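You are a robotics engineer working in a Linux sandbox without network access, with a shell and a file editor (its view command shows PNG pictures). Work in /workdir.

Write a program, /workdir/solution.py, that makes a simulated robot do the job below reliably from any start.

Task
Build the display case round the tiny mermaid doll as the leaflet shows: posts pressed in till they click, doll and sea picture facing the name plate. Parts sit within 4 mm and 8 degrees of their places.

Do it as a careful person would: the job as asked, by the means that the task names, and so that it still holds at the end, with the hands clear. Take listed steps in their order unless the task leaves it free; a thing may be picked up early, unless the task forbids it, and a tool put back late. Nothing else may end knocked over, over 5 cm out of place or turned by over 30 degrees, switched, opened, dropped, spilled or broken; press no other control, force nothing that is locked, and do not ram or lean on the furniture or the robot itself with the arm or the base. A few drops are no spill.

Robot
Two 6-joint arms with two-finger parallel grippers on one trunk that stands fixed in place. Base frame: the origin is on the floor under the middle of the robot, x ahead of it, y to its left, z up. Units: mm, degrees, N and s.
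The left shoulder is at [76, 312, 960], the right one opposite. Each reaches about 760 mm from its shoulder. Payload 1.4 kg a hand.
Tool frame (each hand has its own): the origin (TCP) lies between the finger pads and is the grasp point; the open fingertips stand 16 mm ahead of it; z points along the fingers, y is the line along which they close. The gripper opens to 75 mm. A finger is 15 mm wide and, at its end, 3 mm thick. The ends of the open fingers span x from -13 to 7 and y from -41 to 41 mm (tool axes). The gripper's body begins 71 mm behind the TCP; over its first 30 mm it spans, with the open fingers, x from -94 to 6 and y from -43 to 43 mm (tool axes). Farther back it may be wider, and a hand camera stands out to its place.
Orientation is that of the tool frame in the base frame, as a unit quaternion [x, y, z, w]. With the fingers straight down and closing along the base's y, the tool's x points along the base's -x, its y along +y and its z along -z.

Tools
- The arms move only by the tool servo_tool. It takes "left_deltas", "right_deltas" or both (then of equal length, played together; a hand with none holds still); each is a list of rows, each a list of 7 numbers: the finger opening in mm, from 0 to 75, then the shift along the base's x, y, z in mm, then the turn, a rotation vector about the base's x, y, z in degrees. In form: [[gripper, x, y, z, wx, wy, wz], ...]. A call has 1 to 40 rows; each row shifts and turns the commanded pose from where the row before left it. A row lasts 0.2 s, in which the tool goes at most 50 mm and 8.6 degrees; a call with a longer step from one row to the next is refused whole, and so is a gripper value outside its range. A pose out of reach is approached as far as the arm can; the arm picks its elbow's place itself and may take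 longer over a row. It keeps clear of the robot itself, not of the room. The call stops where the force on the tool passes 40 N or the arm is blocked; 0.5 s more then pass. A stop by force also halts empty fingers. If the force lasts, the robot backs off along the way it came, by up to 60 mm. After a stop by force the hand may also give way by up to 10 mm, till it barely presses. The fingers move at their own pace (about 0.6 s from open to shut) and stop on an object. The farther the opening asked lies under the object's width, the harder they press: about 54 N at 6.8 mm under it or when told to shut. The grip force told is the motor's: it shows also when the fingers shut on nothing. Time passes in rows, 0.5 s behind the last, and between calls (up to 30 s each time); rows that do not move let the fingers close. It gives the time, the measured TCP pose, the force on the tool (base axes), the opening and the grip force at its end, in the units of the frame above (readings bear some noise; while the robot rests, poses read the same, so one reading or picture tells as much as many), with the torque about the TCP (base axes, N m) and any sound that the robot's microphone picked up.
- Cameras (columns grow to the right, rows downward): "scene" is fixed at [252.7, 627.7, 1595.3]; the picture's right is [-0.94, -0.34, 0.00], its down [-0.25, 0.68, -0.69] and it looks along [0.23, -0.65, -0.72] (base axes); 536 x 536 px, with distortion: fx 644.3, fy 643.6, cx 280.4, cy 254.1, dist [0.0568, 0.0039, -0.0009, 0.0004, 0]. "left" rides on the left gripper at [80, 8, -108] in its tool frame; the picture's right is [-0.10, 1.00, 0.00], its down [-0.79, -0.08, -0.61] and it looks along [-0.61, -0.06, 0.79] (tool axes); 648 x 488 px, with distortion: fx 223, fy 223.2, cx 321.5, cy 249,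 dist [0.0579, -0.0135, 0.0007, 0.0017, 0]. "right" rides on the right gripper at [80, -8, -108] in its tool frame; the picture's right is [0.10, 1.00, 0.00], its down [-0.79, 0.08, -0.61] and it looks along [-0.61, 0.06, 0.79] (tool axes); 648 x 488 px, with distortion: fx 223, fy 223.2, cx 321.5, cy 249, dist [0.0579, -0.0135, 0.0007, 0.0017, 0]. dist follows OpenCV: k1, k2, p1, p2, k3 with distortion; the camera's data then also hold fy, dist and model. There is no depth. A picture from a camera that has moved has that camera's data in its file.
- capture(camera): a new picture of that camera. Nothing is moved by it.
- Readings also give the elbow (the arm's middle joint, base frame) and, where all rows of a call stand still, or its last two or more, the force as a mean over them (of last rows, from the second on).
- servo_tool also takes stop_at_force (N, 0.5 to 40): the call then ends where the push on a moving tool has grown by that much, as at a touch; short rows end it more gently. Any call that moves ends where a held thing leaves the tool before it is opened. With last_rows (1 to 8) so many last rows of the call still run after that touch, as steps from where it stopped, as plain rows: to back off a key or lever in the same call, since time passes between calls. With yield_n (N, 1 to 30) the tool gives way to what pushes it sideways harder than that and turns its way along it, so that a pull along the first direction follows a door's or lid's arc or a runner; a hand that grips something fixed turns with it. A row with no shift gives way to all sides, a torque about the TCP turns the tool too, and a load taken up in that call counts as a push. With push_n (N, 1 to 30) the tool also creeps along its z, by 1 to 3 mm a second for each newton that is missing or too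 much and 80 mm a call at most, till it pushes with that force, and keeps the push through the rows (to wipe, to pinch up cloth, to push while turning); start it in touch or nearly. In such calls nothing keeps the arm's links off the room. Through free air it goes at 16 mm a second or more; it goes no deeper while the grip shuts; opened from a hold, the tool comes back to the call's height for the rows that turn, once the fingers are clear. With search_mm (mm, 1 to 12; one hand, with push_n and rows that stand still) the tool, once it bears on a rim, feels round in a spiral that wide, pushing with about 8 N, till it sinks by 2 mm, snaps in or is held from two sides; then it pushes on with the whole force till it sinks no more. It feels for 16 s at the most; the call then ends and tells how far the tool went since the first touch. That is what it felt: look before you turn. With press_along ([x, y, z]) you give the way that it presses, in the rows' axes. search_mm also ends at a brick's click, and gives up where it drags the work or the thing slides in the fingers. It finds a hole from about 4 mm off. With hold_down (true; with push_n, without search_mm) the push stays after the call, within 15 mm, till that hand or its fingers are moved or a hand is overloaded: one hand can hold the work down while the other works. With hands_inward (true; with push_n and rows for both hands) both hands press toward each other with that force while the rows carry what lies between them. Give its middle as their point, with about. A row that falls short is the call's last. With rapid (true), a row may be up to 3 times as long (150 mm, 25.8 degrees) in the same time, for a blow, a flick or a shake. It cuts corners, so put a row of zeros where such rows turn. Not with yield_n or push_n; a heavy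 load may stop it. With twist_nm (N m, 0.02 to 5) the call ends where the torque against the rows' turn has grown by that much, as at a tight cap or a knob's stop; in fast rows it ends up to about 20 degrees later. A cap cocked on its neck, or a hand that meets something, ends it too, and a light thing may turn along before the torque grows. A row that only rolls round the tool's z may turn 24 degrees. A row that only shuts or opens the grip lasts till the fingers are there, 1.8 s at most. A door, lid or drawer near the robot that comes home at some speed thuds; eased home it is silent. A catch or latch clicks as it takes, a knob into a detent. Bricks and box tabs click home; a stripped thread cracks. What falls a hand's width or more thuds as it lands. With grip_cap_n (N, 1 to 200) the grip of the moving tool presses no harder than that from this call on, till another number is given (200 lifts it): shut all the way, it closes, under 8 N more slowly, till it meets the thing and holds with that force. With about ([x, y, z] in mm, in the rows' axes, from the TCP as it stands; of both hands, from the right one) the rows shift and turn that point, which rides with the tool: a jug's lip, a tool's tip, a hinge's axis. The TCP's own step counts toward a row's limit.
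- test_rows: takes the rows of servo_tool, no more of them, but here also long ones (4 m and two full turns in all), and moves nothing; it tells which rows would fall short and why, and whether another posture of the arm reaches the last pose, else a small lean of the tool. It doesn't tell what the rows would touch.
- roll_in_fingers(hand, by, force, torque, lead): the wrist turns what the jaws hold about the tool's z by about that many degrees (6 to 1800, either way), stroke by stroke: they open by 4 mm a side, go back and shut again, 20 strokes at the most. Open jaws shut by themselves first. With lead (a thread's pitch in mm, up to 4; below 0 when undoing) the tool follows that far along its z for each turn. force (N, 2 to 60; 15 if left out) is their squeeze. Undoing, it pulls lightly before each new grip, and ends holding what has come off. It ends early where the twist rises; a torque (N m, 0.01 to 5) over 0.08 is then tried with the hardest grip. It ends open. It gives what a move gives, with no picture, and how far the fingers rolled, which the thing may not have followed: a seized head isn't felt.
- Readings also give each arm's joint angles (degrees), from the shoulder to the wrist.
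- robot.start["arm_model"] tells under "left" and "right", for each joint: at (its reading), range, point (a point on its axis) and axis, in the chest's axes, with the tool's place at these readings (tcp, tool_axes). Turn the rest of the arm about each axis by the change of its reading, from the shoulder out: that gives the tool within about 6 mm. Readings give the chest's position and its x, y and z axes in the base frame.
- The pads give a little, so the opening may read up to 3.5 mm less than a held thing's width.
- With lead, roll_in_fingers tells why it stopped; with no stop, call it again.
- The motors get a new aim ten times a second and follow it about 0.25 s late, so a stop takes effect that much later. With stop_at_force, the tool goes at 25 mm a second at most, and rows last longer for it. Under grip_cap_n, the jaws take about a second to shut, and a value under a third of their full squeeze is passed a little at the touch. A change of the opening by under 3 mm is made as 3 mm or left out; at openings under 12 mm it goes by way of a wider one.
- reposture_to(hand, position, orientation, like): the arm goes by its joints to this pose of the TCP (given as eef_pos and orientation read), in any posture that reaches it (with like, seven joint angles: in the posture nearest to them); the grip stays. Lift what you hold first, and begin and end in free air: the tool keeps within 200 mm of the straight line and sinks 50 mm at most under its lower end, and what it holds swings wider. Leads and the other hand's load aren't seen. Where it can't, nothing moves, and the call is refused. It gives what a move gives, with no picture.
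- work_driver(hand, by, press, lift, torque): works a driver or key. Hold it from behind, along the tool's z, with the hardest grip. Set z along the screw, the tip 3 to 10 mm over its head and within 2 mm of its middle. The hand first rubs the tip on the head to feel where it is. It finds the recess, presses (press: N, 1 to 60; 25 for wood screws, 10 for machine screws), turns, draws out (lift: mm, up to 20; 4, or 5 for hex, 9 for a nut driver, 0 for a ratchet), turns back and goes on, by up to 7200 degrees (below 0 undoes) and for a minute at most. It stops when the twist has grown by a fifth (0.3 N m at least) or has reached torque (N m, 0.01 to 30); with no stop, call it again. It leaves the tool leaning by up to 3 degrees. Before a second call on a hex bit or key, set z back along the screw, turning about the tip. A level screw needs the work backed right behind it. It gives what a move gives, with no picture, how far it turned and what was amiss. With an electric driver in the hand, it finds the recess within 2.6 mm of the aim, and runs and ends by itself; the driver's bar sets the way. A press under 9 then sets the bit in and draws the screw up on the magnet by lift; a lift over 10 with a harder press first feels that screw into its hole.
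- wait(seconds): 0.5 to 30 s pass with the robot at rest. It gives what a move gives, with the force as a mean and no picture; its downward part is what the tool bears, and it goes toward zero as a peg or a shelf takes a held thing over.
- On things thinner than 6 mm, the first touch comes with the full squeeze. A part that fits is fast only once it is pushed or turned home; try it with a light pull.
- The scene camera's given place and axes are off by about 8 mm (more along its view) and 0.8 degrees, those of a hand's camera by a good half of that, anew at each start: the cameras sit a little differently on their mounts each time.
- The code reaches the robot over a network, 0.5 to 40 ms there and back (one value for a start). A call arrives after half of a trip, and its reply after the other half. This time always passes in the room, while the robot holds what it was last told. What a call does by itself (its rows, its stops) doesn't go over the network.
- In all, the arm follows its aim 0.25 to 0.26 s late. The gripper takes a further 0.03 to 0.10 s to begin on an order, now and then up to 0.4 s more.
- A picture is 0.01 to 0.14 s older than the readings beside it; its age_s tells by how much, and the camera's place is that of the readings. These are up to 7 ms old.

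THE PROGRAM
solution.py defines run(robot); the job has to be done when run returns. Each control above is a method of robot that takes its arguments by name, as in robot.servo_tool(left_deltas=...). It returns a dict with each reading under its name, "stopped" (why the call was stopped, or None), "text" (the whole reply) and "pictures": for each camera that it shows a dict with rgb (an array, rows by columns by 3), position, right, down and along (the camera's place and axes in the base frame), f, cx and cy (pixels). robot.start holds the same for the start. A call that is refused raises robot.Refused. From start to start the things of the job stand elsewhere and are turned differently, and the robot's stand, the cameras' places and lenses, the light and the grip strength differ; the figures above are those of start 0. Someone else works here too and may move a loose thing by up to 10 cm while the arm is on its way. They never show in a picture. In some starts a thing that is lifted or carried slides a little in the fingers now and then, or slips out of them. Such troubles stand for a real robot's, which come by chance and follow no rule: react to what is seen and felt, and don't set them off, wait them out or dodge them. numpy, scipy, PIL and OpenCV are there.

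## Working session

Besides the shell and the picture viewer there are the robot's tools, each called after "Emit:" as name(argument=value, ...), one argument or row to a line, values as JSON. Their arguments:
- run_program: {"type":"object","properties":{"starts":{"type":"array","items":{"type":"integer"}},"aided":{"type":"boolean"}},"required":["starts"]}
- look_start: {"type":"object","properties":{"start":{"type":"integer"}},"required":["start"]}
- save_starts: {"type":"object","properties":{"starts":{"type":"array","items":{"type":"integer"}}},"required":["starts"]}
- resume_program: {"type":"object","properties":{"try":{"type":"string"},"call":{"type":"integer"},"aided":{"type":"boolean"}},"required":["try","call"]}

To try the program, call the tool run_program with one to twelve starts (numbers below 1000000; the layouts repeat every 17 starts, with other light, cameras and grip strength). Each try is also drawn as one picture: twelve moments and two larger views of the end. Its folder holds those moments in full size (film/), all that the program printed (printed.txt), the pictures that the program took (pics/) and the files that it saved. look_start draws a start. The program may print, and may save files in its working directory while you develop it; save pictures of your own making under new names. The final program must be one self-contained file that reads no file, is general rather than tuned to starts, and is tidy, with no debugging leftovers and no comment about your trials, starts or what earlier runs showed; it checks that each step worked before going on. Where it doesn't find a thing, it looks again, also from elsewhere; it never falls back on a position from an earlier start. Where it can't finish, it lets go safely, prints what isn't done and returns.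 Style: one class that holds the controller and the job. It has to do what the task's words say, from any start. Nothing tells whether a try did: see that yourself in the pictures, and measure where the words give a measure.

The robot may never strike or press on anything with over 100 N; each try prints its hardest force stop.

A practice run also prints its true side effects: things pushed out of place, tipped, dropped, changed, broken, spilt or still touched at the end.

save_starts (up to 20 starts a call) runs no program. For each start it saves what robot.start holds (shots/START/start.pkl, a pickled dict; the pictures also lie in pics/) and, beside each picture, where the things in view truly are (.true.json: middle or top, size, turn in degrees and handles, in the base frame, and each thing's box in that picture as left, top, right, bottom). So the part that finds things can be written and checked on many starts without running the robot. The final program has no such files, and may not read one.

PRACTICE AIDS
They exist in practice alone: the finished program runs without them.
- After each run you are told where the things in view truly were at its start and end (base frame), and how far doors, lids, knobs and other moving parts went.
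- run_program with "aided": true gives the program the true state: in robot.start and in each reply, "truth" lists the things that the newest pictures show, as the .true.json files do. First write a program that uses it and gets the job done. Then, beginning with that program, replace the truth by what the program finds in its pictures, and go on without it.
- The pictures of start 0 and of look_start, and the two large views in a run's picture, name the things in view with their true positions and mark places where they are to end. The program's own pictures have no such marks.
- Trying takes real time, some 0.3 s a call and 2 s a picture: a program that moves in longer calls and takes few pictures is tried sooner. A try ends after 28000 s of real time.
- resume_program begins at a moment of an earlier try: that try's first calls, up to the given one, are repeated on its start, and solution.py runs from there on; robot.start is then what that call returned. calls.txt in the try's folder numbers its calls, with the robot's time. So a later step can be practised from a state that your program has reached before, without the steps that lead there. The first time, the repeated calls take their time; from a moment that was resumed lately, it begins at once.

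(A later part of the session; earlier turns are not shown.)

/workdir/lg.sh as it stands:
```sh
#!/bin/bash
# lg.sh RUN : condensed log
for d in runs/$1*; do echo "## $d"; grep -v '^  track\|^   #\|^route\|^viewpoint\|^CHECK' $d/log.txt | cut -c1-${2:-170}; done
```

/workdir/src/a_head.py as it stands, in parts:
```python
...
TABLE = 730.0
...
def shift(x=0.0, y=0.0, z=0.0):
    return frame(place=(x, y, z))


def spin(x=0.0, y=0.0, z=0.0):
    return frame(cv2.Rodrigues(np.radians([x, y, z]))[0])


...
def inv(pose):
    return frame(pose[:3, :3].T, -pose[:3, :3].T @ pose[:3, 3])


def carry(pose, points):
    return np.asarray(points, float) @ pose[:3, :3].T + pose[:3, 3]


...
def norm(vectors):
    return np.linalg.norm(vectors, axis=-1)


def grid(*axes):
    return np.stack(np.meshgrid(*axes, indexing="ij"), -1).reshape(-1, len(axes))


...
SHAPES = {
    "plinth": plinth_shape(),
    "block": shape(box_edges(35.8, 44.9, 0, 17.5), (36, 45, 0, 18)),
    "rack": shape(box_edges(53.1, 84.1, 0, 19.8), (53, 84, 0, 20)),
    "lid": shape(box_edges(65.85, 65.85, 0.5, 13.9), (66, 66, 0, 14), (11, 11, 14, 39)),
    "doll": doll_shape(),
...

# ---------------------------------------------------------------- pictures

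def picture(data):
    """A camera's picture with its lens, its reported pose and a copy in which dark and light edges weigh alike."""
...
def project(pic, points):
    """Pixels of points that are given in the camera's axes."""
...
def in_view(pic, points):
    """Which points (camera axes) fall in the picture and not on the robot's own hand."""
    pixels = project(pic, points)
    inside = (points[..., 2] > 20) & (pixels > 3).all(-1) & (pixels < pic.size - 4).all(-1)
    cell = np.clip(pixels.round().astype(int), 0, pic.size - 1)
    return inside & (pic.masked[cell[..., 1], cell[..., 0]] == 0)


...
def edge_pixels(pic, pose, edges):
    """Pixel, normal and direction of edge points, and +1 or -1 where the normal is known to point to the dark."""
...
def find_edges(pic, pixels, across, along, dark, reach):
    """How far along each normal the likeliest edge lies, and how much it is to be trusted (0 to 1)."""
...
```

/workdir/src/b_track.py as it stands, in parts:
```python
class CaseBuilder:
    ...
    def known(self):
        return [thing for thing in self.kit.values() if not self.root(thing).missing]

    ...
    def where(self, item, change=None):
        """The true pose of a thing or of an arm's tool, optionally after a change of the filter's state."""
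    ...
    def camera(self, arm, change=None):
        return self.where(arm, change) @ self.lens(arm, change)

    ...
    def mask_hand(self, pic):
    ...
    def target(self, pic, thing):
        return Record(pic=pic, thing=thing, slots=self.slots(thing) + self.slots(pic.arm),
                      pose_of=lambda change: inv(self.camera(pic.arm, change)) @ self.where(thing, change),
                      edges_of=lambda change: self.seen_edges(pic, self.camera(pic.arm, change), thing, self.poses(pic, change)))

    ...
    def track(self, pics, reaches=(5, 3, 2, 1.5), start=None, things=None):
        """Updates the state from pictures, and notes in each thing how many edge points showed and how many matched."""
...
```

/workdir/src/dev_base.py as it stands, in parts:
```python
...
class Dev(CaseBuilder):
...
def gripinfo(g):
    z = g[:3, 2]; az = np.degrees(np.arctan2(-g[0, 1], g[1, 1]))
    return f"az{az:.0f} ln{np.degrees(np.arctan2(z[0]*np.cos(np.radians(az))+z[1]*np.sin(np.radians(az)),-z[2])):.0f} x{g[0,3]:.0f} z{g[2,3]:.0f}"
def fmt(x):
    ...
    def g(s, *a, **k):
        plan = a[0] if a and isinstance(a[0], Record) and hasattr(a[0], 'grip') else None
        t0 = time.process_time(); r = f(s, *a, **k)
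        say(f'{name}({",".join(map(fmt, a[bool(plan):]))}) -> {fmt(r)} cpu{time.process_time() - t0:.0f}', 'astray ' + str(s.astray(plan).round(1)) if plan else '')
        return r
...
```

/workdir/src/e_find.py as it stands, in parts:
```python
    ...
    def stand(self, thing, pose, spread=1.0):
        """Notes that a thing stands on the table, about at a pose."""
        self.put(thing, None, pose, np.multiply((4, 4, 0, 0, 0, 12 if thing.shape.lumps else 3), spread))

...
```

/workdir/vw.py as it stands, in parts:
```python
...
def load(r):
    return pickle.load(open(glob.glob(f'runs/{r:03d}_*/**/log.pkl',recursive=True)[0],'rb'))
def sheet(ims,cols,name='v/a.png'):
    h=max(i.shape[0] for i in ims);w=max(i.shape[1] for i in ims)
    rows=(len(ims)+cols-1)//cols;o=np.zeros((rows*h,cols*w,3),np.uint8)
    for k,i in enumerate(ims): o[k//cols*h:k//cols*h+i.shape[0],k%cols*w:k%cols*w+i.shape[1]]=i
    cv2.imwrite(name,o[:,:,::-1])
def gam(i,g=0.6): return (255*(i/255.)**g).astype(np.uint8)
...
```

```bash
cd /workdir && ./lg.sh 018 200 | head -190
```

```text
## runs/018_start0
search((pic3),plinth) -> ([437.8   7.7 730. ]y-9,0.83) cpu0 
try_out(plinth,[437.8   7.7 730. ]y-9,(pic3),8) -> True cpu0 
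search((pic4),plinth,[437.7  10.9 730. ]y-100,90) -> ([433.5   9.1 730. ]y-100,0.87) cpu0 
search((pic3,pic4,pic5,pic6),doll) -> ([ 355.2 -132.2  730. ]y-73,0.74) cpu5 
close_look(doll) -> right cpu0 
search((pic7),doll,[ 355.2 -132.2  730. ]y-73,35) -> ([ 354.8 -133.5  730. ]y-62,0.77) cpu0 
try_out(doll,[ 354.8 -133.5  730. ]y-62,(pic7)) -> True cpu0 
search((pic3,pic4,pic5,pic6,pic7),lid) -> ([ 616.3 -114.2  730. ]y-10,0.81) cpu2 
close_look(lid) -> right cpu0 
search((pic3,pic4,pic5,pic6,pic7,pic8),lid,[ 616.3 -114.2  730. ]y-10,35) -> ([ 616.5 -115.2  730. ]y-10,0.81) cpu2 
try_out(lid,[ 616.5 -115.2  730. ]y-10,(pic8)) -> True cpu0 
search((pic3,pic4,pic5,pic6,pic7,pic8),rack) -> ([503.2 162.8 730. ]y-97,0.79) cpu4 
close_look(rack) -> left cpu0 
search((pic3,pic4,pic5,pic6,pic7,pic8,pic9),rack,[503.2 162.8 730. ]y-97,35) -> ([501.4 162.1 730. ]y-97,0.78) cpu4 
try_out(rack,[501.4 162.1 730. ]y-97,(pic9)) -> True cpu0 
search((pic3,pic4,pic5,pic6,pic7,pic8,pic9),block) -> ([ 482.4 -118.2  730. ]y-88,0.54) cpu5 
close_look(block) -> right cpu0 
search((pic3,pic4,pic5,pic6,pic7,pic8,pic9,pic10),block,[ 482.4 -118.2  730. ]y-88,35) -> ([ 482.2 -120.9  730. ]y91,0.56) cpu6 
try_out(block,[ 482.2 -120.9  730. ]y91,(pic10)) -> True cpu0 
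===== left back post 53.3
choose((post 0,post 1,post 2,post 3),plinth,[-50.  50.  11.]y0) -> [post 3 left az180 ln35 x0 z108 rooms [18. 37.] clear 18 worth -5.1] cpu0 
all_in_place(post 3) -> True cpu1 
pick() -> True cpu1 astray [ 15.7 150.2  -4.5  -0.2   0.  -79.5]
lift() -> True cpu0 astray [ 17.6 149.2  88.   -0.3   0.1 -79.9]
all_in_place(plinth) -> True cpu1 
align([ 0. -0.]) -> None cpu1 astray [ 0.1 -0.1 15.1 -0.2  0.4  0. ]
lower(10.00) -> 11.00 cpu0 astray [ 1.5  0.4 11.  -0.  -0.1 -0.1]
seat_post([ 0. -0.]) -> False cpu0 astray [ 1.9 -0.4 10.6 -0.1 -0.2 -0. ]
all_in_place(plinth) -> True cpu0 
align([ 0. -0.]) -> None cpu1 astray [-0.3  0.8 16.7  0.   0.1 -0.1]
lower(10.00) -> 11.52 cpu0 astray [-1.1  0.5 11.5  0.1  0.2 -0.1]
TEXT heard: snap 
seat_post([ 0. -0.]) -> True cpu0 astray [-0.9  0.2  0.  -0.   0.2  0.1]
place(g) -> True cpu4 astray [-0.9  0.2  0.  -0.   0.2  0.1]
release() -> True cpu0 astray [-0.1 -0.   0.   0.  -0.2  0.4]
bring() -> True cpu6 astray [-0.1 -0.   0.   0.  -0.2  0.4]
===== right back post 119.9
choose((post 0,post 1,post 2),plinth,[50. 50. 11.]y0) -> [post 1 right az-90 ln25 x0 z108 rooms [42. 27.] clear 18 worth -3.2] cpu0 
all_in_place(post 1) -> True cpu0 
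pick() -> True cpu1 astray [  7.7  93.2  -4.5  -0.2  -0.4 -79.9]
lift() -> True cpu1 astray [  8.4  94.1 150.    0.2  -0.6 -79.8]
all_in_place(plinth) -> True cpu0 
align([0. 0.]) -> None cpu2 astray [-0.8  0.4 15.3  0.1  0.  -0. ]
lower(10.00) -> 11.30 cpu0 astray [-2.5 -0.9 11.3 -0.2  0.4 -0. ]
TEXT heard: snap 
seat_post([0. 0.]) -> True cpu0 astray [-0.1 -0.7  0.2 -0.1 -0.1 -0.2]
place(g) -> True cpu2 astray [-0.1 -0.7  0.2 -0.1 -0.1 -0.2]
release() -> True cpu0 astray [-0.   0.1 -0.   0.1 -0.2 -0.2]
bring() -> True cpu5 astray [-0.   0.1 -0.   0.1 -0.2 -0.2]
===== sea backdrop 175.2
choose((backdrop),plinth,[ 0. 50. 22.]y0) -> [backdrop right az180 ln65 x0 z105 rooms [ 9. 38.] clear 5 worth -18.1] cpu0 
choose((backdrop),plinth,[ 0. 50. 22.]y0) -> [backdrop right az180 ln65 x-12 z105 rooms [11. 37.] clear 10 worth -13.8] cpu0 
choose((backdrop),plinth,[ 0. 50. 22.]y0) -> [backdrop right az180 ln60 x0 z105 rooms [14. 35.] clear 8 worth -12.4] cpu0 
choose((backdrop),plinth,[ 0. 50. 22.]y0) -> [backdrop left az-0 ln50 x0 z105 rooms [16. 14.] clear 14 worth -10.2] cpu0 
choose((backdrop),plinth,[ 0. 50. 22.]y0) -> [backdrop left az-0 ln50 x0 z105 rooms [19. 14.] clear 14 worth -9.8] cpu0 
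choose((pane 0),None,[386.6 175.7 735.1]y-97) -> [pane 0 left az-0 ln30 x0 z83 rooms [33. 36.] clear 16 worth -6.7] cpu0 
all_in_place(pane 0) -> True cpu0 
pick() -> True cpu1 astray [ 1.5 45.2  0.  -0.  -0.1 -0. ]
TRUE MOVE sea backdrop [562.0, 155.0, 791.0] -97.0 -> [554.0, 156.0, 791.0] -97.0 0
TRUE MOVE slotted block [495.0, 163.0, 740.0] -97.0 -> [487.0, 164.0, 740.0] -97.0 0
TRUE MOVE sea backdrop [554.0, 156.0, 791.0] -97.0 -> [542.0, 160.0, 791.0] -97.0 0
TRUE MOVE slotted block [487.0, 164.0, 740.0] -97.0 -> [475.0, 168.0, 740.0] -97.0 0
TRUE MOVE sea backdrop [542.0, 160.0, 791.0] -97.0 -> [531.0, 165.0, 792.0] -96.0 0
TRUE MOVE slotted block [475.0, 168.0, 740.0] -97.0 -> [464.0, 171.0, 740.0] -96.0 0
slide_rack([453.6 167.2 730. ]y-97) -> False cpu7 
choose((backdrop),plinth,[ 0. 50. 22.]y0) -> [backdrop left az-0 ln45 x0 z98 rooms [16. 10.] clear 10 worth -12.2] cpu0 
all_in_place(backdrop) -> True cpu1 
pick() -> True cpu1 astray [-168.2   22.1  -17.2   -0.1    0.1    3.8]
lift() -> True cpu1 astray [-167.7   19.7   47.    -0.2    0.1    3.9]
all_in_place(plinth) -> True cpu0 
align([-0.  0.]) -> None cpu1 astray [ -0.7   0.3 120.3   0.8  -0.3   0.4]
lower(105.00,4,[-0.  0.]) -> 107.49 cpu0 astray [  0.1   0.2 107.5   0.5  -0.1   0.2]
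lower(80,6) -> 79.55 cpu0 astray [-0.7  0.  79.5  0.1  0.  -0. ]
lower(50,6) -> 47.24 cpu0 astray [-0.2 -0.  47.2  0.1 -0.2  0. ]
lower(20,6) -> 24.57 cpu0 astray [ 1.   1.1 24.6  0.6 -0.3 -0.1]
lower(-2,6) -> 0.63 cpu0 astray [ 1.  -0.2  0.6  0.3 -0.3 -0.2]
seat_pane([-0.  0.]) -> True cpu2 astray [ 0.7  0.6  1.2  0.4 -0.3 -0.1]
place(g) -> True cpu4 astray [ 0.7  0.6  1.2  0.4 -0.3 -0.1]
release() -> True cpu0 astray [0.  2.  1.2 0.7 0.1 0.4]
bring() -> True cpu6 astray [0.  2.  1.2 0.7 0.1 0.4]
===== doll 268.0
choose((doll),plinth,[ 0.  0. 16.]y0) -> [doll right az90 ln25 x0 z85 rooms [45. 29.] clear 16 worth -3.6] cpu0 
all_in_place(doll) -> True cpu1 
pick() -> True cpu2 astray [152.2 -56.6 -16.    0.6  -0.7  31.5]
lift() -> True cpu1 astray [153.1 -56.8 146.8   1.   -0.7  31.6]
all_in_place(plinth) -> True cpu1 
align([ 0. -0.]) -> None cpu0 astray [-0.  -0.2 11.2 -0.4  0.1  0. ]
lower(-2,3,[ 0. -0.]) -> 0.86 cpu0 astray [-0.4  1.1  0.9 -0.1  0.1 -0. ]
set_down([ 0. -0.]) -> True cpu1 astray [-0.3  0.6 -0.3 -0.2  0.1 -0. ]
place(g) -> True cpu2 astray [-0.3  0.6 -0.3 -0.2  0.1 -0. ]
release() -> True cpu1 astray [-0.3  0.8 -0.3  0.3 -0.   0.5]
bring() -> True cpu5 astray [-0.3  0.8 -0.3  0.3 -0.   0.5]
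===== left front post 296.1
choose((post 0,post 2),plinth,[-50. -50.  11.]y0) -> [post 0 right az-0 ln25 x0 z108 rooms [23. 28.] clear 16 worth -3.9] cpu0 
search((pic118,pic119),rack,[465.6 169.2 730. ]y-96,125) -> ([502.2 159.8 730. ]y98,0.33) cpu1 
all_in_place(post 0) -> True cpu2 
pick() -> True cpu3 astray [-183.5 -147.    -4.5    0.4   -0.    10.1]
lift() -> True cpu1 astray [-182.5 -148.8   92.     0.3   -0.4   10.1]
search((pic125,pic126),plinth,[434.1   7.8 730. ]y-100,125) -> ([433.1   6.9 730. ]y-100,0.43) cpu5 
search((pic125,pic126),block,[ 479.5 -118.2  730. ]y91,125) -> ([402.9  51.9 730. ]y-71,0.73) cpu1 
try_out(block,[402.9  51.9 730. ]y-71,(pic125,pic126)) -> False cpu0 
search((pic129),plinth) -> ([432.1  14.3 730. ]y-100,0.35) cpu2 
search((pic130),plinth) -> ([432.1   3.3 730. ]y-12,0.31) cpu1 
search((pic127,pic128,pic129,pic130),plinth) -> ([433.5   8.9 730. ]y-101,0.43) cpu10 
close_look(plinth) -> left cpu1 
search((pic131),plinth) -> ([437.5   8.1 730. ]y-97,0.47) cpu3 
search((pic127,pic128,pic129,pic130,pic131),plinth,[433.5   8.9 730. ]y-101,35) -> ([433.7   9.  730. ]y-101,0.45) cpu6 
search((pic127,pic128,pic129,pic130),plinth) -> ([433.6   9.2 730. ]y-101,0.43) cpu10 
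close_look(plinth) -> left cpu1 
search((pic132),plinth) -> ([430.3   8.2 730. ]y-99,0.45) cpu3 
search((pic127,pic128,pic129,pic130,pic132),plinth,[433.6   9.2 730. ]y-101,35) -> ([431.7   7.2 730. ]y-100,0.45) cpu6 
search((pic133),plinth) -> ([426.8  14.3 730. ]y-100,0.41) cpu3 
search((pic127,pic128,pic129,pic130,pic133),plinth) -> ([432.8  10.  730. ]y-101,0.42) cpu10 
close_look(plinth) -> left cpu0 
search((pic134),plinth) -> ([432.6   9.4 730. ]y-100,0.40) cpu2 
search((pic127,pic128,pic129,pic130,pic133,pic134),plinth,[432.8  10.  730. ]y-101,35) -> ([432.7  10.2 730. ]y-101,0.42) cpu6 
search((pic127,pic128,pic129,pic130,pic133),plinth) -> ([432.8  10.2 730. ]y-101,0.43) cpu10 
close_look(plinth) -> left cpu1 
search((pic135),plinth) -> ([436.5   6.6 730. ]y-99,0.48) cpu2 
search((pic127,pic128,pic129,pic130,pic133,pic135),plinth,[432.8  10.2 730. ]y-101,35) -> ([433.2   8.4 730. ]y-100,0.44) cpu7 
search((pic136),plinth) -> ([438.6  21.5 730. ]y-42,0.32) cpu2 
search((pic127,pic128,pic129,pic130,pic133,pic136),plinth) -> ([430.9  13.  730. ]y-98,0.36) cpu13 
search((pic127,pic128,pic129,pic130,pic133,pic136),plinth) -> ([432.8  10.1 730. ]y-101,0.43) cpu13 
close_look(plinth) -> left cpu1 
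search((pic137),plinth) -> ([436.4   7.  730. ]y-99,0.47) cpu2 
search((pic127,pic128,pic129,pic130,pic133,pic136,pic137),plinth,[432.8  10.1 730. ]y-101,35) -> ([433.    9.9 730. ]y-101,0.43) cpu8 
search((pic138),plinth) -> ([433.1  11.9 730. ]y-9,0.39) cpu2 
search((pic127,pic128,pic129,pic130,pic133,pic136,pic138),plinth) -> ([431.6  13.6 730. ]y-102,0.35) cpu15 
search((pic127,pic128,pic129,pic130,pic133,pic136,pic138),plinth) -> ([431.5  13.8 730. ]y-101,0.35) cpu15 
search((pic139),plinth) -> ([449.3 648.3 730. ]y106,0.28) cpu3 
search((pic128,pic129,pic130,pic133,pic136,pic138,pic139),plinth) -> ([431.5  13.8 730. ]y-102,0.35) cpu15 
search((pic128,pic129,pic130,pic133,pic136,pic138,pic139),plinth) -> ([431.3  13.8 730. ]y-101,0.36) cpu15 
search((pic140),plinth) -> ([428.7  12.7 730. ]y-101,0.41) cpu2 
search((pic129,pic130,pic133,pic136,pic138,pic139,pic140),plinth) -> ([429.5  13.4 730. ]y-100,0.39) cpu16 
search((pic129,pic130,pic133,pic136,pic138,pic139,pic140),plinth) -> ([429.6  13.5 730. ]y-100,0.39) cpu17 
search((pic141),plinth) -> ([289.3 305.  730. ]y164,0.31) cpu3 
search((pic130,pic133,pic136,pic138,pic139,pic140,pic141),plinth) -> ([428.5  11.9 730. ]y-103,0.41) cpu16 
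search((pic130,pic133,pic136,pic138,pic139,pic140,pic141),plinth) -> ([428.4  12.1 730. ]y-102,0.41) cpu16 
search((pic142),plinth) -> ([429.   14.7 730. ]y-103,0.44) cpu2 
search((pic133,pic136,pic138,pic139,pic140,pic141,pic142),plinth) -> ([429.2  13.3 730. ]y-103,0.43) cpu14 
close_look(plinth) -> left cpu0 
search((pic143),plinth) -> ([431.4   8.4 730. ]y-99,0.46) cpu2 
search((pic133,pic136,pic138,pic139,pic140,pic141,pic142,pic143),plinth,[429.2  13.3 730. ]y-103,35) -> ([429.1  13.2 730. ]y-102,0.43) cpu9 
search((pic133,pic136,pic138,pic139,pic140,pic141,pic142),plinth) -> ([429.2  13.4 730. ]y-103,0.43) cpu16 
close_look(plinth) -> left cpu0 
search((pic144),plinth) -> ([431.7  12.3 730. ]y-100,0.41) cpu3 
search((pic133,pic136,pic138,pic139,pic140,pic141,pic142,pic144),plinth,[429.2  13.4 730. ]y-103,35) -> ([429.2  13.5 730. ]y-103,0.43) cpu9 
search((pic145),plinth) -> ([430.3  18.2 730. ]y50,0.28) cpu2 
search((pic136,pic138,pic139,pic140,pic141,pic142,pic145),plinth) -> ([430.3  14.4 730. ]y-102,0.43) cpu16 
close_look(plinth) -> left cpu1 
search((pic146),plinth) -> ([437.8   5.5 730. ]y-99,0.44) cpu3 
search((pic136,pic138,pic139,pic140,pic141,pic142,pic145,pic146),plinth,[430.3  14.4 730. ]y-102,35) -> ([429.7  11.9 730. ]y-103,0.42) cpu9 
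search((pic136,pic138,pic139,pic140,pic141,pic142,pic145),plinth) -> ([430.3  14.5 730. ]y-102,0.43) cpu16 
close_look(plinth) -> left cpu1 
search((pic147),plinth) -> ([432.1  13.1 730. ]y-100,0.41) cpu2 
search((pic136,pic138,pic139,pic140,pic141,pic142,pic145,pic147),plinth,[430.3  14.5 730. ]y-102,35) -> ([430.   14.7 730. ]y-102,0.43) cpu9 
search((pic148),plinth) -> ([426.1   8.8 730. ]y-18,0.34) cpu2 
search((pic138,pic139,pic140,pic141,pic142,pic145,pic148),plinth) -> ([429.4  13.7 730. ]y-101,0.43) cpu16 
close_look(plinth) -> left cpu0 
search((pic149),plinth) -> ([430.   12.3 730. ]y-99,0.41) cpu3 
search((pic138,pic139,pic140,pic141,pic142,pic145,pic148,pic149),plinth,[429.4  13.7 730. ]y-101,35) -> ([429.3  13.4 730. ]y-101,0.42) cpu9 
search((pic138,pic139,pic140,pic141,pic142,pic145,pic148),plinth) -> ([429.4  13.7 730. ]y-101,0.42) cpu17 
close_look(plinth) -> left cpu1 
search((pic150),plinth) -> ([432.    6.4 730. ]y-100,0.44) cpu2 
search((pic138,pic139,pic140,pic141,pic142,pic145,pic148,pic150),plinth,[429.4  13.7 730. ]y-101,35) -> ([429.7  11.8 730. ]y-102,0.42) cpu9 
search((pic151),plinth) -> ([472.6 584.2 730. ]y72,0.31) cpu2 
search((pic139,pic140,pic141,pic142,pic145,pic148,pic151),plinth) -> ([429.   12.9 730. ]y-103,0.43) cpu15 
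close_look(plinth) -> left cpu1 
search((pic152),plinth) -> ([435.6   5.3 730. ]y-98,0.42) cpu2 
search((pic139,pic140,pic141,pic142,pic145,pic148,pic151,pic152),plinth,[429.   12.9 730. ]y-103,35) -> ([429.2  13.1 730. ]y-103,0.43) cpu9 
END 915.2 4
```

View /workdir/runs/018_start0/film.png

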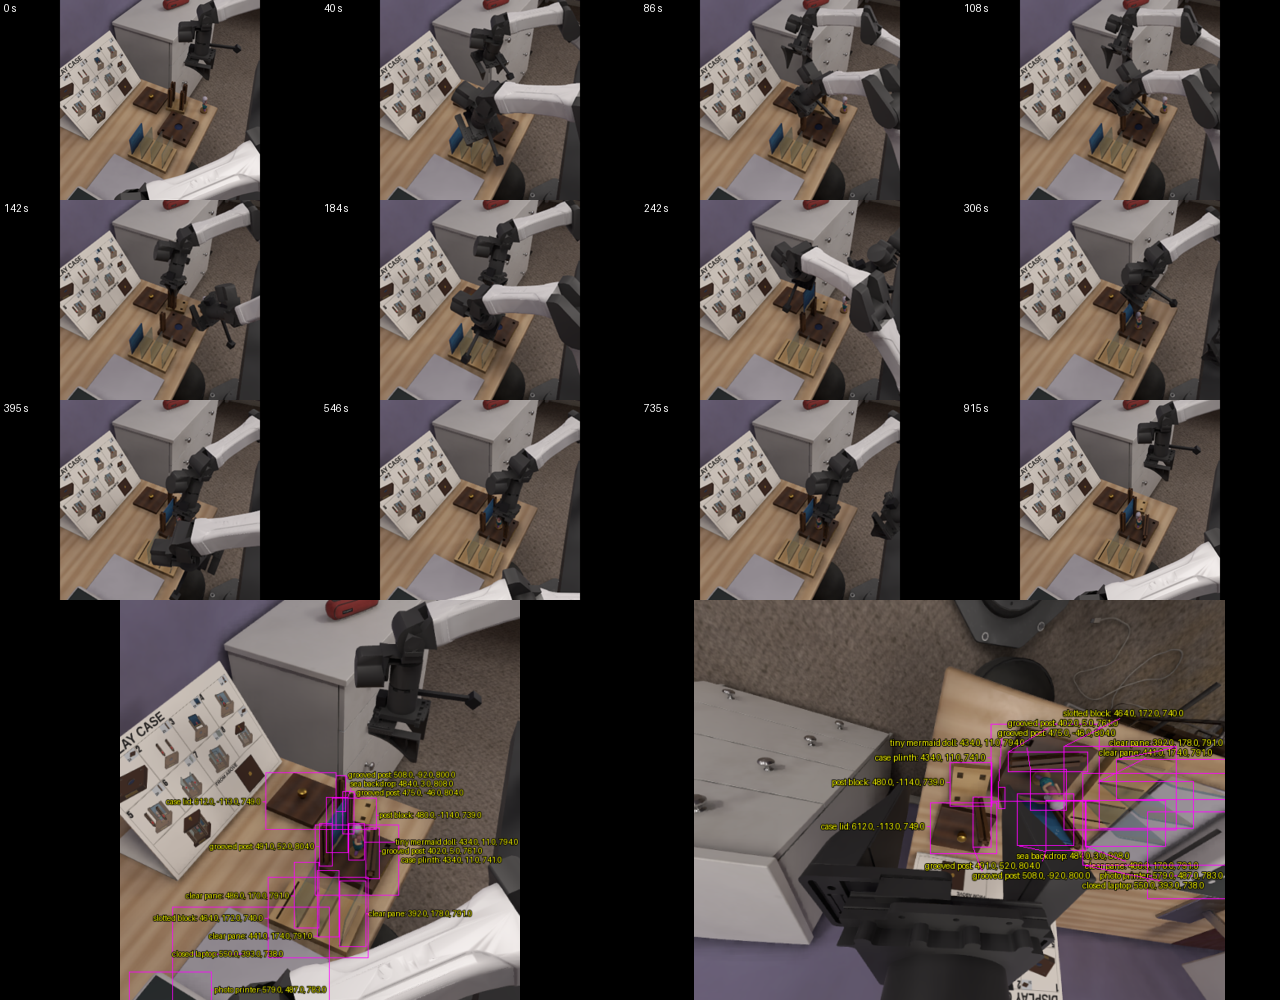

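```bash
cd /workdir && grep -n "left front post" runs/018_start0/log.txt | head -2; awk '/===== left front post/{f=1} f{print; n++} n>48{exit}' runs/018_start0/log.txt | cut -c1-260; cat lib.py; cat vw.py
```

```text
340:===== left front post 296.1
===== left front post 296.1
choose((post 0,post 2),plinth,[-50. -50.  11.]y0) -> [post 0 right az-0 ln25 x0 z108 rooms [23. 28.] clear 16 worth -3.9] cpu0 
viewpoint(left,<(4, 3)>,<dict>,((<(6, 127, 3)>,<(127,)>)),[-0.99  0.16 -0.  ],post 0) -> (0.00,[156.6 120.  888.5]y165) cpu1 
route(left,[ 91.43 -27.03 153.97  36.35 140.    68.6 ]) -> <(35, 6)> cpu1 
   #258 t=306.4 l n=38 p=[154.5 119.5 886.9] lag=[ 3.   1.6 -2.5  0.1 -1.2  0.4] F=[1.9 0.3 2.8] w=74.5
route(right,[ 16.16  44.72  58.13  70.14  65.86 -73.08]) -> <(17, 6)> cpu0 
   #259 t=311.3 r n=20 p=[ 509.  -141.3  907.4] lag=[-0.9  1.1 -3.6  0.5  0.9  0.6] F=[-11.1  -2.4  -1.7] w=34.0
  track l118,r119 plinth:0.36 doll:0.58 lid:0.99 rack:0.17 block:0.54 post0:0.66 post1:0.73 post2:0.55 post3:0.63 pane0:0.55 pane1:0.66 pane2:0.77 backdrop:0.86
search((pic118,pic119),rack,[465.6 169.2 730. ]y-96,125) -> ([502.2 159.8 730. ]y98,0.33) cpu1 
all_in_place(post 0) -> True cpu2 
   #262 t=315.4 r n=9 p=[ 509.  -138.5  846.3] lag=[ -3.7   0.9 -12.1   0.4   1.3   0.5] F=[1.2 0.2 2.5] w=34.0
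  track r120 plinth:0.98 doll:0.94 lid:0.99 block:0.88 post0:0.96 post1:1.00 post3:0.63 backdrop:0.62
   #264 t=316.5 r n=2 p=[ 507.7 -138.9  843. ] lag=[ -8.4   1.9 -11.8   0.2   2.3   0.7] F=[-1.5 -0.2  2.2] w=34.0
   #265 t=317.4 r n=1 p=[ 507.9 -138.7  843.7] lag=[ -8.5   1.8 -11.8   0.2   2.2   0.8] F=[ 0.  -0.2  2.7] w=17.3
  track l121,r122 plinth:0.35 doll:0.52 lid:0.99 rack:0.03 block:0.54 post0:0.63 post1:0.60 post2:0.49 post3:0.62 pane0:0.61 pane1:0.64 pane2:0.65 backdrop:0.81
pick() -> True cpu3 astray [-183.5 -147.    -4.5    0.4   -0.    10.1]
   #268 t=320.8 r n=11 p=[ 510.2 -140.7  939.1] lag=[-1.2 -0.4 -4.   0.3  1.   0.1] F=[-6.7 -2.2 -2. ] w=17.3
  track l123,r124 plinth:0.37 doll:0.61 lid:0.99 rack:0.12 block:0.52 post0:0.91 post1:0.75 post2:0.54 post3:0.60 pane0:0.60 pane1:0.65 pane2:0.69 backdrop:0.82
lift() -> True cpu1 astray [-182.5 -148.8   92.     0.3   -0.4   10.1]
route(right,[ 45.86  40.5   69.74  48.73  76.68 -32.46]) -> <(14, 6)> cpu0 
   #271 t=326.2 r n=18 p=[392.5  64.9 891.1] lag=[-2.4  2.3 -9.2  0.1  0.7  1. ] F=[2.5 1.1 2. ] w=17.3
  track l125,r126 plinth:0.21 doll:0.55 rack:0.45 block:0.06 post0:0.65 post1:0.56 post2:0.49 post3:0.66 pane0:0.58 pane1:0.76 pane2:0.73 backdrop:0.92
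search((pic125,pic126),plinth,[434.1   7.8 730. ]y-100,125) -> ([433.1   6.9 730. ]y-100,0.43) cpu5 
search((pic125,pic126),block,[ 479.5 -118.2  730. ]y91,125) -> ([402.9  51.9 730. ]y-71,0.73) cpu1 
  track l125,r126 block:0.08 post2:0.12
try_out(block,[402.9  51.9 730. ]y-71,(pic125,pic126)) -> False cpu0 
route(left,[-17.83  -1.71  91.98  76.33  77.87 -41.4 ]) -> <(34, 6)> cpu0 
   #276 t=340.7 l n=36 p=[ 329.3  379.4 1038. ] lag=[ 2.7  0.8  1.2 -0.8  0.3 -0.3] F=[-3.3 -3.2 -4.4] w=74.5
search((pic129),plinth) -> ([432.1  14.3 730. ]y-100,0.35) cpu2 
route(left,[22.58 -1.25 91.87 71.79 93.86 11.98]) -> <(12, 6)> cpu0 
   #278 t=346.5 l n=14 p=[ 330.4  189.9 1038.1] lag=[ 7.2 -2.7  1.6  0.1 -1.2  0.1] F=[-2.8  3.4 -3.6] w=74.5
search((pic130),plinth) -> ([432.1   3.3 730. ]y-12,0.31) cpu1 
search((pic127,pic128,pic129,pic130),plinth) -> ([433.5   8.9 730. ]y-101,0.43) cpu10 
viewpoint(left,<(8, 3)>,<dict>,((<(1, 127, 3)>,<(127,)>))) -> (0.00,[188.5  76.3 925.1]y125) cpu0 
route(left,[ 62.92 -35.47 151.72  17.02  95.79   5.42]) -> <(33, 6)> cpu1 
   #280 t=367.1 l n=40 p=[ 134.1    0.5 1012.8] lag=[10.4 -0.3  2.8 -1.3 -2.   1.2] F=[-0.3 -2.9  2.2] w=74.5
   #281 t=368.6 l n=5 p=[184.9  76.3 928.9] lag=[ 7.   1.2 -1.1 -0.2 -1.2  0.7] F=[-0.1 -3.7  3.4] w=74.5
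close_look(plinth) -> left cpu1 
search((pic131),plinth) -> ([437.5   8.1 730. ]y-97,0.47) cpu3 
search((pic127,pic128,pic129,pic130,pic131),plinth,[433.5   8.9 730. ]y-101,35) -> ([433.7   9.  730. ]y-101,0.45) cpu6 
search((pic127,pic128,pic129,pic130),plinth) -> ([433.6   9.2 730. ]y-101,0.43) cpu10 
viewpoint(left,<(8, 3)>,<dict>,((<(1, 127, 3)>,<(127,)>))) -> (0.00,[308.  230.1 925.1]y80) cpu0 
route(left,[  -4.41    5.46  117.17   72.3    44.9  -110.64]) -> <(28, 6)> cpu0 
   #283 t=394.5 l n=31 p=[306.3 229.8 927.5] lag=[ 4.9 -2.4  7.  -0.8 -1.4 -0.3] F=[-0.6 -0.5 -3.6] w=74.5
close_look(plinth) -> left cpu1 
search((pic132),plinth) -> ([430.3   8.2 730. ]y-99,0.45) cpu3 
search((pic127,pic128,pic129,pic130,pic132),plinth,[433.6   9.2 730. ]y-101,35) -> ([431.7   7.2 730. ]y-100,0.45) cpu6 
route(left,[-45.97  10.02  74.6   86.04  69.99 -64.32]) -> <(11, 6)> cpu0 
   #285 t=406.1 l n=15 p=[ 299.9  522.  1058.2] lag=[ 0.4  2.6 -0.5 -0.4  1.1  0.9] F=[-2.2 -4.8 -4.2] w=74.5
import glob,pickle,os,sys
_cwd=os.getcwd()
exec(''.join(open(f).read() for f in sorted(glob.glob('/workdir/src/[a-y]_*.py'))))
np.set_printoptions(precision=2, suppress=True, linewidth=200)
def loadall(p):
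    f=open(p,'rb');o=[]
    while True:
        try:o.append(pickle.load(f))
        except EOFError:return o
import json,kin,time
def layout(s):
    T={}
    for c in ['scene','left','right']:
        for t in json.load(open(f'/workdir/shots/{s}/pics/000_{c}.true.json'))['things']:
            if t['name']!='doll': T.setdefault(t['name'],[]).append(t)
    return T
def offline(s,cls=None):
    st=pickle.load(open(f'/workdir/shots/{s}/start.pkl','rb')); b=(cls or CaseBuilder)(Record(start=st)); T=layout(s)
    P=lambda t: shift(*t['centre'][:2],TABLE)@spin(z=t['yaw']); pl=(2,2,0,0,0,1)
    g=lambda n:P(T[n][0])
    b.put('plinth','plinth',None,g('case plinth'),pl); b.put('lid','lid',None,g('case lid'),pl); b.put('doll','doll',None,g('tiny mermaid doll'),pl)
    blk=b.put('block','block',None,g('post block') if 'post block' in T else g('case plinth')@shift(134,50),pl); rk=b.put('rack','rack',None,g('sea backdrop')@shift(0,-67.5),pl)
    for i,(x,y) in enumerate(((-22,-28),(22,-28),(-22,28),(22,28))): b.put(f'post{i}','post',blk,shift(x,y,6.5),(.2,.2,.2,.5,.5,1))
    for i,y in enumerate((-67.5,-22.5,22.5)): b.put(f'pane{i}','pane',rk,shift(0,y,4.8),(.5,.2,.1,.7,.1,.2))
    b.put('backdrop','backdrop',rk,shift(0,67.5,4.8),(.5,.2,.1,.7,.1,.2))
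    return b
def gripinfo(g):
    z=g[:3,2]; az=heading(g@spin(z=-90)); az=np.degrees(np.arctan2(-g[0,1],g[1,1]))
    return f"az{az:.0f} ln{np.degrees(np.arctan2(z[0]*np.cos(np.radians(az))+z[1]*np.sin(np.radians(az)),-z[2])):.0f} x{g[0,3]:.0f}"
def shot(run,n):
    st,p=pickle.load(open(f'{run}/shot{n:03d}.pkl','rb')); b=CaseBuilder.__new__(CaseBuilder); b.__dict__.update(st)
    for t in b.things.values(): t.shape=SHAPES[t.kind]
    pic=Record(**p); pic.soft=cv2.GaussianBlur(16*np.sqrt(pic.rgb.astype(np.float32)+4),(0,0),.5)
    pic.maps={}; pic.claimed=0*pic.masked
    return b,pic
def alltruth(run):
    T={}
    for f in sorted(glob.glob(run+'/shot0*.pkl'))[:8]:
        for t in pickle.load(open(f,'rb'))[1]['truth'] or []: T.setdefault(t['name'],t)
    P=lambda n: shift(*T[n]['centre'][:2],TABLE)@spin(z=T[n]['yaw'])
    return dict(plinth=P('case plinth'),lid=P('case lid'),doll=P('tiny mermaid doll'),block=P('post block'),rack=P('slotted block'))
def put_truth(b,T,pl=(.4,.4,0,0,0,.4)):
    for k,v in T.items(): b.put(k,k,None,v,pl)
    blk,rk=b.things['block'],b.things['rack']
    for i,(x,y) in enumerate(((-22,-28),(22,-28),(-22,28),(22,28))): b.put(f'post{i}','post',blk,shift(x,y,6.5),(.2,.2,.2,.5,.5,1))
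    for i,y in enumerate((-67.5,-22.5,22.5)): b.put(f'pane{i}','pane',rk,shift(0,y,4.8),(.5,.2,.1,.7,.1,.2))
    b.put('backdrop','backdrop',rk,shift(0,67.5,4.8),(.5,.2,.1,.7,.1,.2))
import cv2,numpy as np,pickle,glob
def load(r):
    return pickle.load(open(glob.glob(f'runs/{r:03d}_*/**/log.pkl',recursive=True)[0],'rb'))
def sheet(ims,cols,name='v/a.png'):
    h=max(i.shape[0] for i in ims);w=max(i.shape[1] for i in ims)
    rows=(len(ims)+cols-1)//cols;o=np.zeros((rows*h,cols*w,3),np.uint8)
    for k,i in enumerate(ims): o[k//cols*h:k//cols*h+i.shape[0],k%cols*w:k%cols*w+i.shape[1]]=i
    cv2.imwrite(name,o[:,:,::-1])
def gam(i,g=0.6): return (255*(i/255.)**g).astype(np.uint8)
def crop(i,x0,y0,x1,y1,z): return cv2.resize(i[y0:y1,x0:x1],None,fx=z,fy=z,interpolation=cv2.INTER_CUBIC)
```

```bash
cd /workdir && cat > lib.py <<'EOF'
import glob,pickle,os,sys,json,time
exec(''.join(open(f).read() for f in sorted(glob.glob('/workdir/src/[a-y]_*.py'))))
np.set_printoptions(precision=2, suppress=True, linewidth=200)
from vw import sheet,crop,gam
def rundir(r):
    return r if isinstance(r,str) and os.path.isdir(r) else sorted(glob.glob(f'/workdir/runs/{r}*' if isinstance(r,str) else f'/workdir/runs/{r:03d}_*'))[0]
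def layout(s):
    T={}
    for c in ['scene','left','right']:
        for t in json.load(open(f'/workdir/shots/{s}/pics/000_{c}.true.json'))['things']:
            if t['name']!='doll': T.setdefault(t['name'],[]).append(t)
    return T
def offline(s,cls=None):
    st=pickle.load(open(f'/workdir/shots/{s}/start.pkl','rb')); b=(cls or CaseBuilder)(Record(start=st)); T=layout(s)
    P=lambda t: shift(*t['centre'][:2],TABLE)@spin(z=t['yaw']); g=lambda n:P(T[n][0]); k=b.kit
    for n,p in dict(plinth=g('case plinth'),lid=g('case lid'),doll=g('tiny mermaid doll'),block=g('post block') if 'post block' in T else g('case plinth')@shift(134,50),rack=g('sea backdrop')@shift(0,-67.5)).items():
        b.stand(k[n],p,.3); k[n].home=p
    for t in k.values(): t.front_known=True
    for a in b.arms:
        a.calibrated=True; pic=picture(st['pictures'][a.name]); pic.arm=a; b.mask_hand(pic); a.view=pic
    return b
def gripinfo(g):
    z=g[:3,2]; az=np.degrees(np.arctan2(-g[0,1],g[1,1]))
    return f"az{az:.0f} ln{np.degrees(np.arctan2(z[0]*np.cos(np.radians(az))+z[1]*np.sin(np.radians(az)),-z[2])):.0f} x{g[0,3]:.0f} z{g[2,3]:.0f}"
def revive(p):
    pic=Record(**p); pic.soft=cv2.GaussianBlur(16*np.sqrt(pic.rgb.astype(np.float32)+4),(0,0),.5); pic.maps={}; pic.claimed=0*pic.masked
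    return pic
def shot(run,n,*more,cls=None):
    """state at shot n (before tracking), its picture; more: other shots taken at the same time"""
    run=rundir(run); st,p=pickle.load(open(f'{run}/shot{n:03d}.pkl','rb')); b=(cls or CaseBuilder).__new__(cls or CaseBuilder); b.__dict__.update(st)
    for t in b.kit.values(): t.shape=SHAPES[t.kind]
    pics=[revive(p)]
    for m in more:
        q=revive(pickle.load(open(f'{run}/shot{m:03d}.pkl','rb'))[1]); q.arm=b.arms[q.arm.side>0]; pics.append(q)
    return (b,*pics)
def overlay(b,pic,z=2,box=None,g=0.7,only=None):
    im=cv2.resize(gam(pic.rgb,g),None,fx=z,fy=z,interpolation=cv2.INTER_CUBIC)
    for t in b.known():
        if only and t.name not in only: continue
        tg=b.target(pic,t); e=tg.edges_of(None)
        if len(e)==0: continue
        px,ac,al,dk=edge_pixels(pic,tg.pose_of(None),e); miss,tr=find_edges(pic,px,ac,al,dk,1.5)
        for p,m,w in zip(px,miss,tr):
            cv2.circle(im,tuple(((p+.5)*z).astype(int)),1,(0,255,0) if abs(m)<.8 and w>.25 else (255,0,0),-1)
    if box: im=im[box[1]*z:box[3]*z,box[0]*z:box[2]*z]
    return im
EOF
cat > ov.py <<'EOF'
# ov.py RUN n [m] : track and overlay
from lib import *
r=sys.argv[1]; ns=[int(a) for a in sys.argv[2:]]
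b,*pics=shot(r,*ns[::-1])
if not os.environ.get('NT'): b.track(pics)
print({t.name:(t.shown,round(t.matched/t.shown,2)) for t in b.kit.values() if t.shown})
z=int(os.environ.get('Z',2)); box=eval(os.environ.get('BOX','None'))
sheet([overlay(b,p,z,box) for p in pics[::-1]],1 if not box else 2)
EOF
python3 ov.py 018 125 126
```

```text
{'plinth': (277, np.float32(0.21)), 'doll': (255, np.float32(0.55)), 'rack': (301, np.float32(0.45)), 'block': (58, np.float32(0.06)), 'post 0': (215, np.float32(0.65)), 'post 1': (95, np.float32(0.56)), 'post 2': (138, np.float32(0.49)), 'post 3': (159, np.float32(0.66)), 'pane 0': (86, np.float32(0.58)), 'pane 1': (134, np.float32(0.76)), 'pane 2': (189, np.float32(0.73)), 'backdrop': (81, np.float32(0.92))}
```

View /workdir/v/a.png

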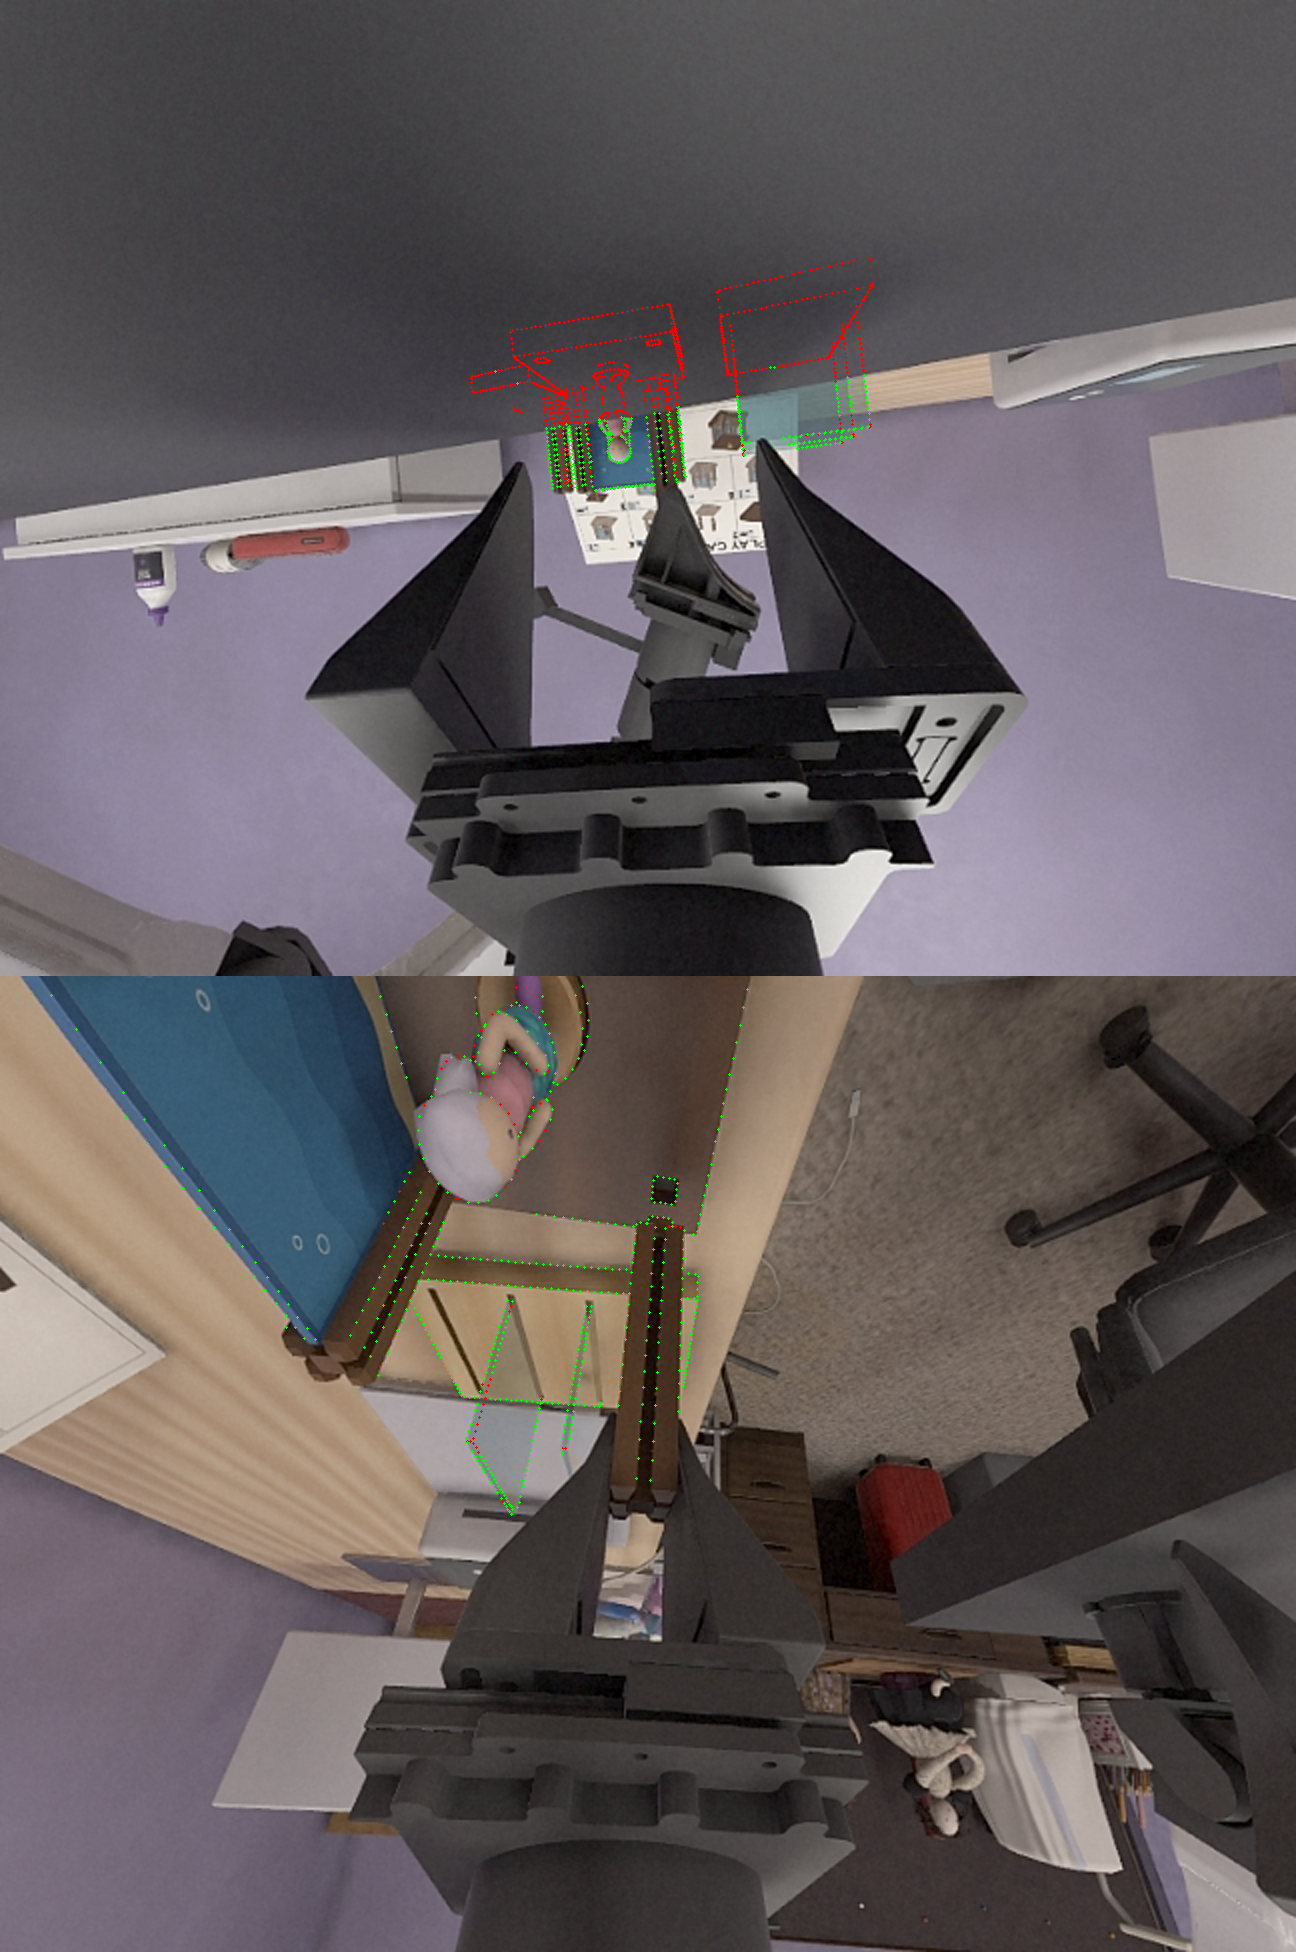

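```bash
cd /workdir && cat > t10.py <<'EOF'
from lib import *
b,pr,pl=shot('018',126,125)
a=b.arms[0]; C=b.camera(a); print('cam',C[:3,3], 'tool', b.where(a)[:3,3])
def ray(pic,C,px):
    u=cv2.undistortPoints(np.array([[px]],float),np.array([[pic.focal[0],0,pic.middle[0]],[0,pic.focal[1],pic.middle[1]],[0,0,1]]),pic.dist)[0,0]
    d=C[:3,:3]@np.r_[u,1]; return d/norm(d)
for px in [(0,260),(250,217),(350,200),(500,172),(647,150)]:
    d=ray(pl,C,px); print(px,d, 'dz/dx',d[2]/d[0])
C=b.camera(b.arms[1]);print(C[:3,3])
EOF
python3 t10.py; ls runs/018_start0/ | head; ls runs/018_start0/film
```

```text
cam [ 27.16 164.68 889.53] tool [154.88 121.41 885.93]
(0, 260) [ 0.31 -0.95 -0.07] dz/dx -0.21312329783048795
(250, 217) [ 0.8  -0.57 -0.18] dz/dx -0.22547229660875545
(350, 200) [ 0.96 -0.17 -0.22] dz/dx -0.22427087063053486
(500, 172) [ 0.92  0.34 -0.21] dz/dx -0.2270182114897417
(647, 150) [ 0.79  0.58 -0.17] dz/dx -0.21323845222791352
[379.45 -51.12 957.2 ]
calls.txt
ck_doll.pkl
ck_left_back_post.pkl
ck_left_front_post.pkl
ck_right_back_post.pkl
ck_sea_backdrop.pkl
film
film.png
log.txt
pics
00_0s.png
01_40s.png
02_86s.png
03_108s.png
04_142s.png
05_184s.png
06_242s.png
07_306s.png
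08_395s.png
09_546s.png
10_735s.png
11_915s.png
```

```bash
cd /workdir && cat > t10.py <<'EOF'
from lib import *
ims=[]
for n in range(3,152):
    b,p=shot('018',n); C=b.camera(p.arm); P=carry(inv(C),[[60,y,850] for y in (-200,0,200)]); v=in_view(p,P)
    if v.sum()>=2: print(n,p.arm.name,C[:3,3],C[:3,2],v)
EOF
python3 t10.py | awk 'NR%3==0'
```

```text
55 left [456.04 291.09 870.7 ] [-0.17 -0.91 -0.38] [ True  True False]
76 left [553.96 294.66 914.92] [-0.15 -0.98 -0.14] [ True  True False]
81 left [551.97 294.43 914.95] [-0.16 -0.98 -0.13] [ True  True False]
132 left [338.22 360.08 942.35] [-0.23 -0.97 -0.1 ] [False  True  True]
137 left [146.54 175.99 997.68] [ 0.51 -0.82 -0.28] [ True  True False]
147 left [334.99 365.58 938.71] [ 0.2  -0.97 -0.1 ] [ True  True False]
```

```bash
cd /workdir && cat > t10.py <<'EOF'
from lib import *
def boxov(b,p,boxes,z=1):
    im=cv2.resize(gam(p.rgb,.6),None,fx=z,fy=z); C=inv(b.camera(p.arm))
    for lo,hi in boxes:
        G=grid(*zip(lo,hi))
        for i in range(8):
            for j in range(i):
                if (G[i]!=G[j]).sum()==1:
                    P=carry(C,np.linspace(G[i],G[j],60)); P=P[P[:,2]>10]
                    for q in project(p,P): cv2.circle(im,tuple((q*z).astype(int)),1,(255,255,0),-1)
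    return im
ims=[]
for n in (55,76,132,147,126,2):
    b,p=shot('018',n); ims.append(boxov(b,p,[((-60,-380,800),(110,380,870))]))
sheet(ims,2)
EOF
python3 t10.py
```

```text
(no output)
```

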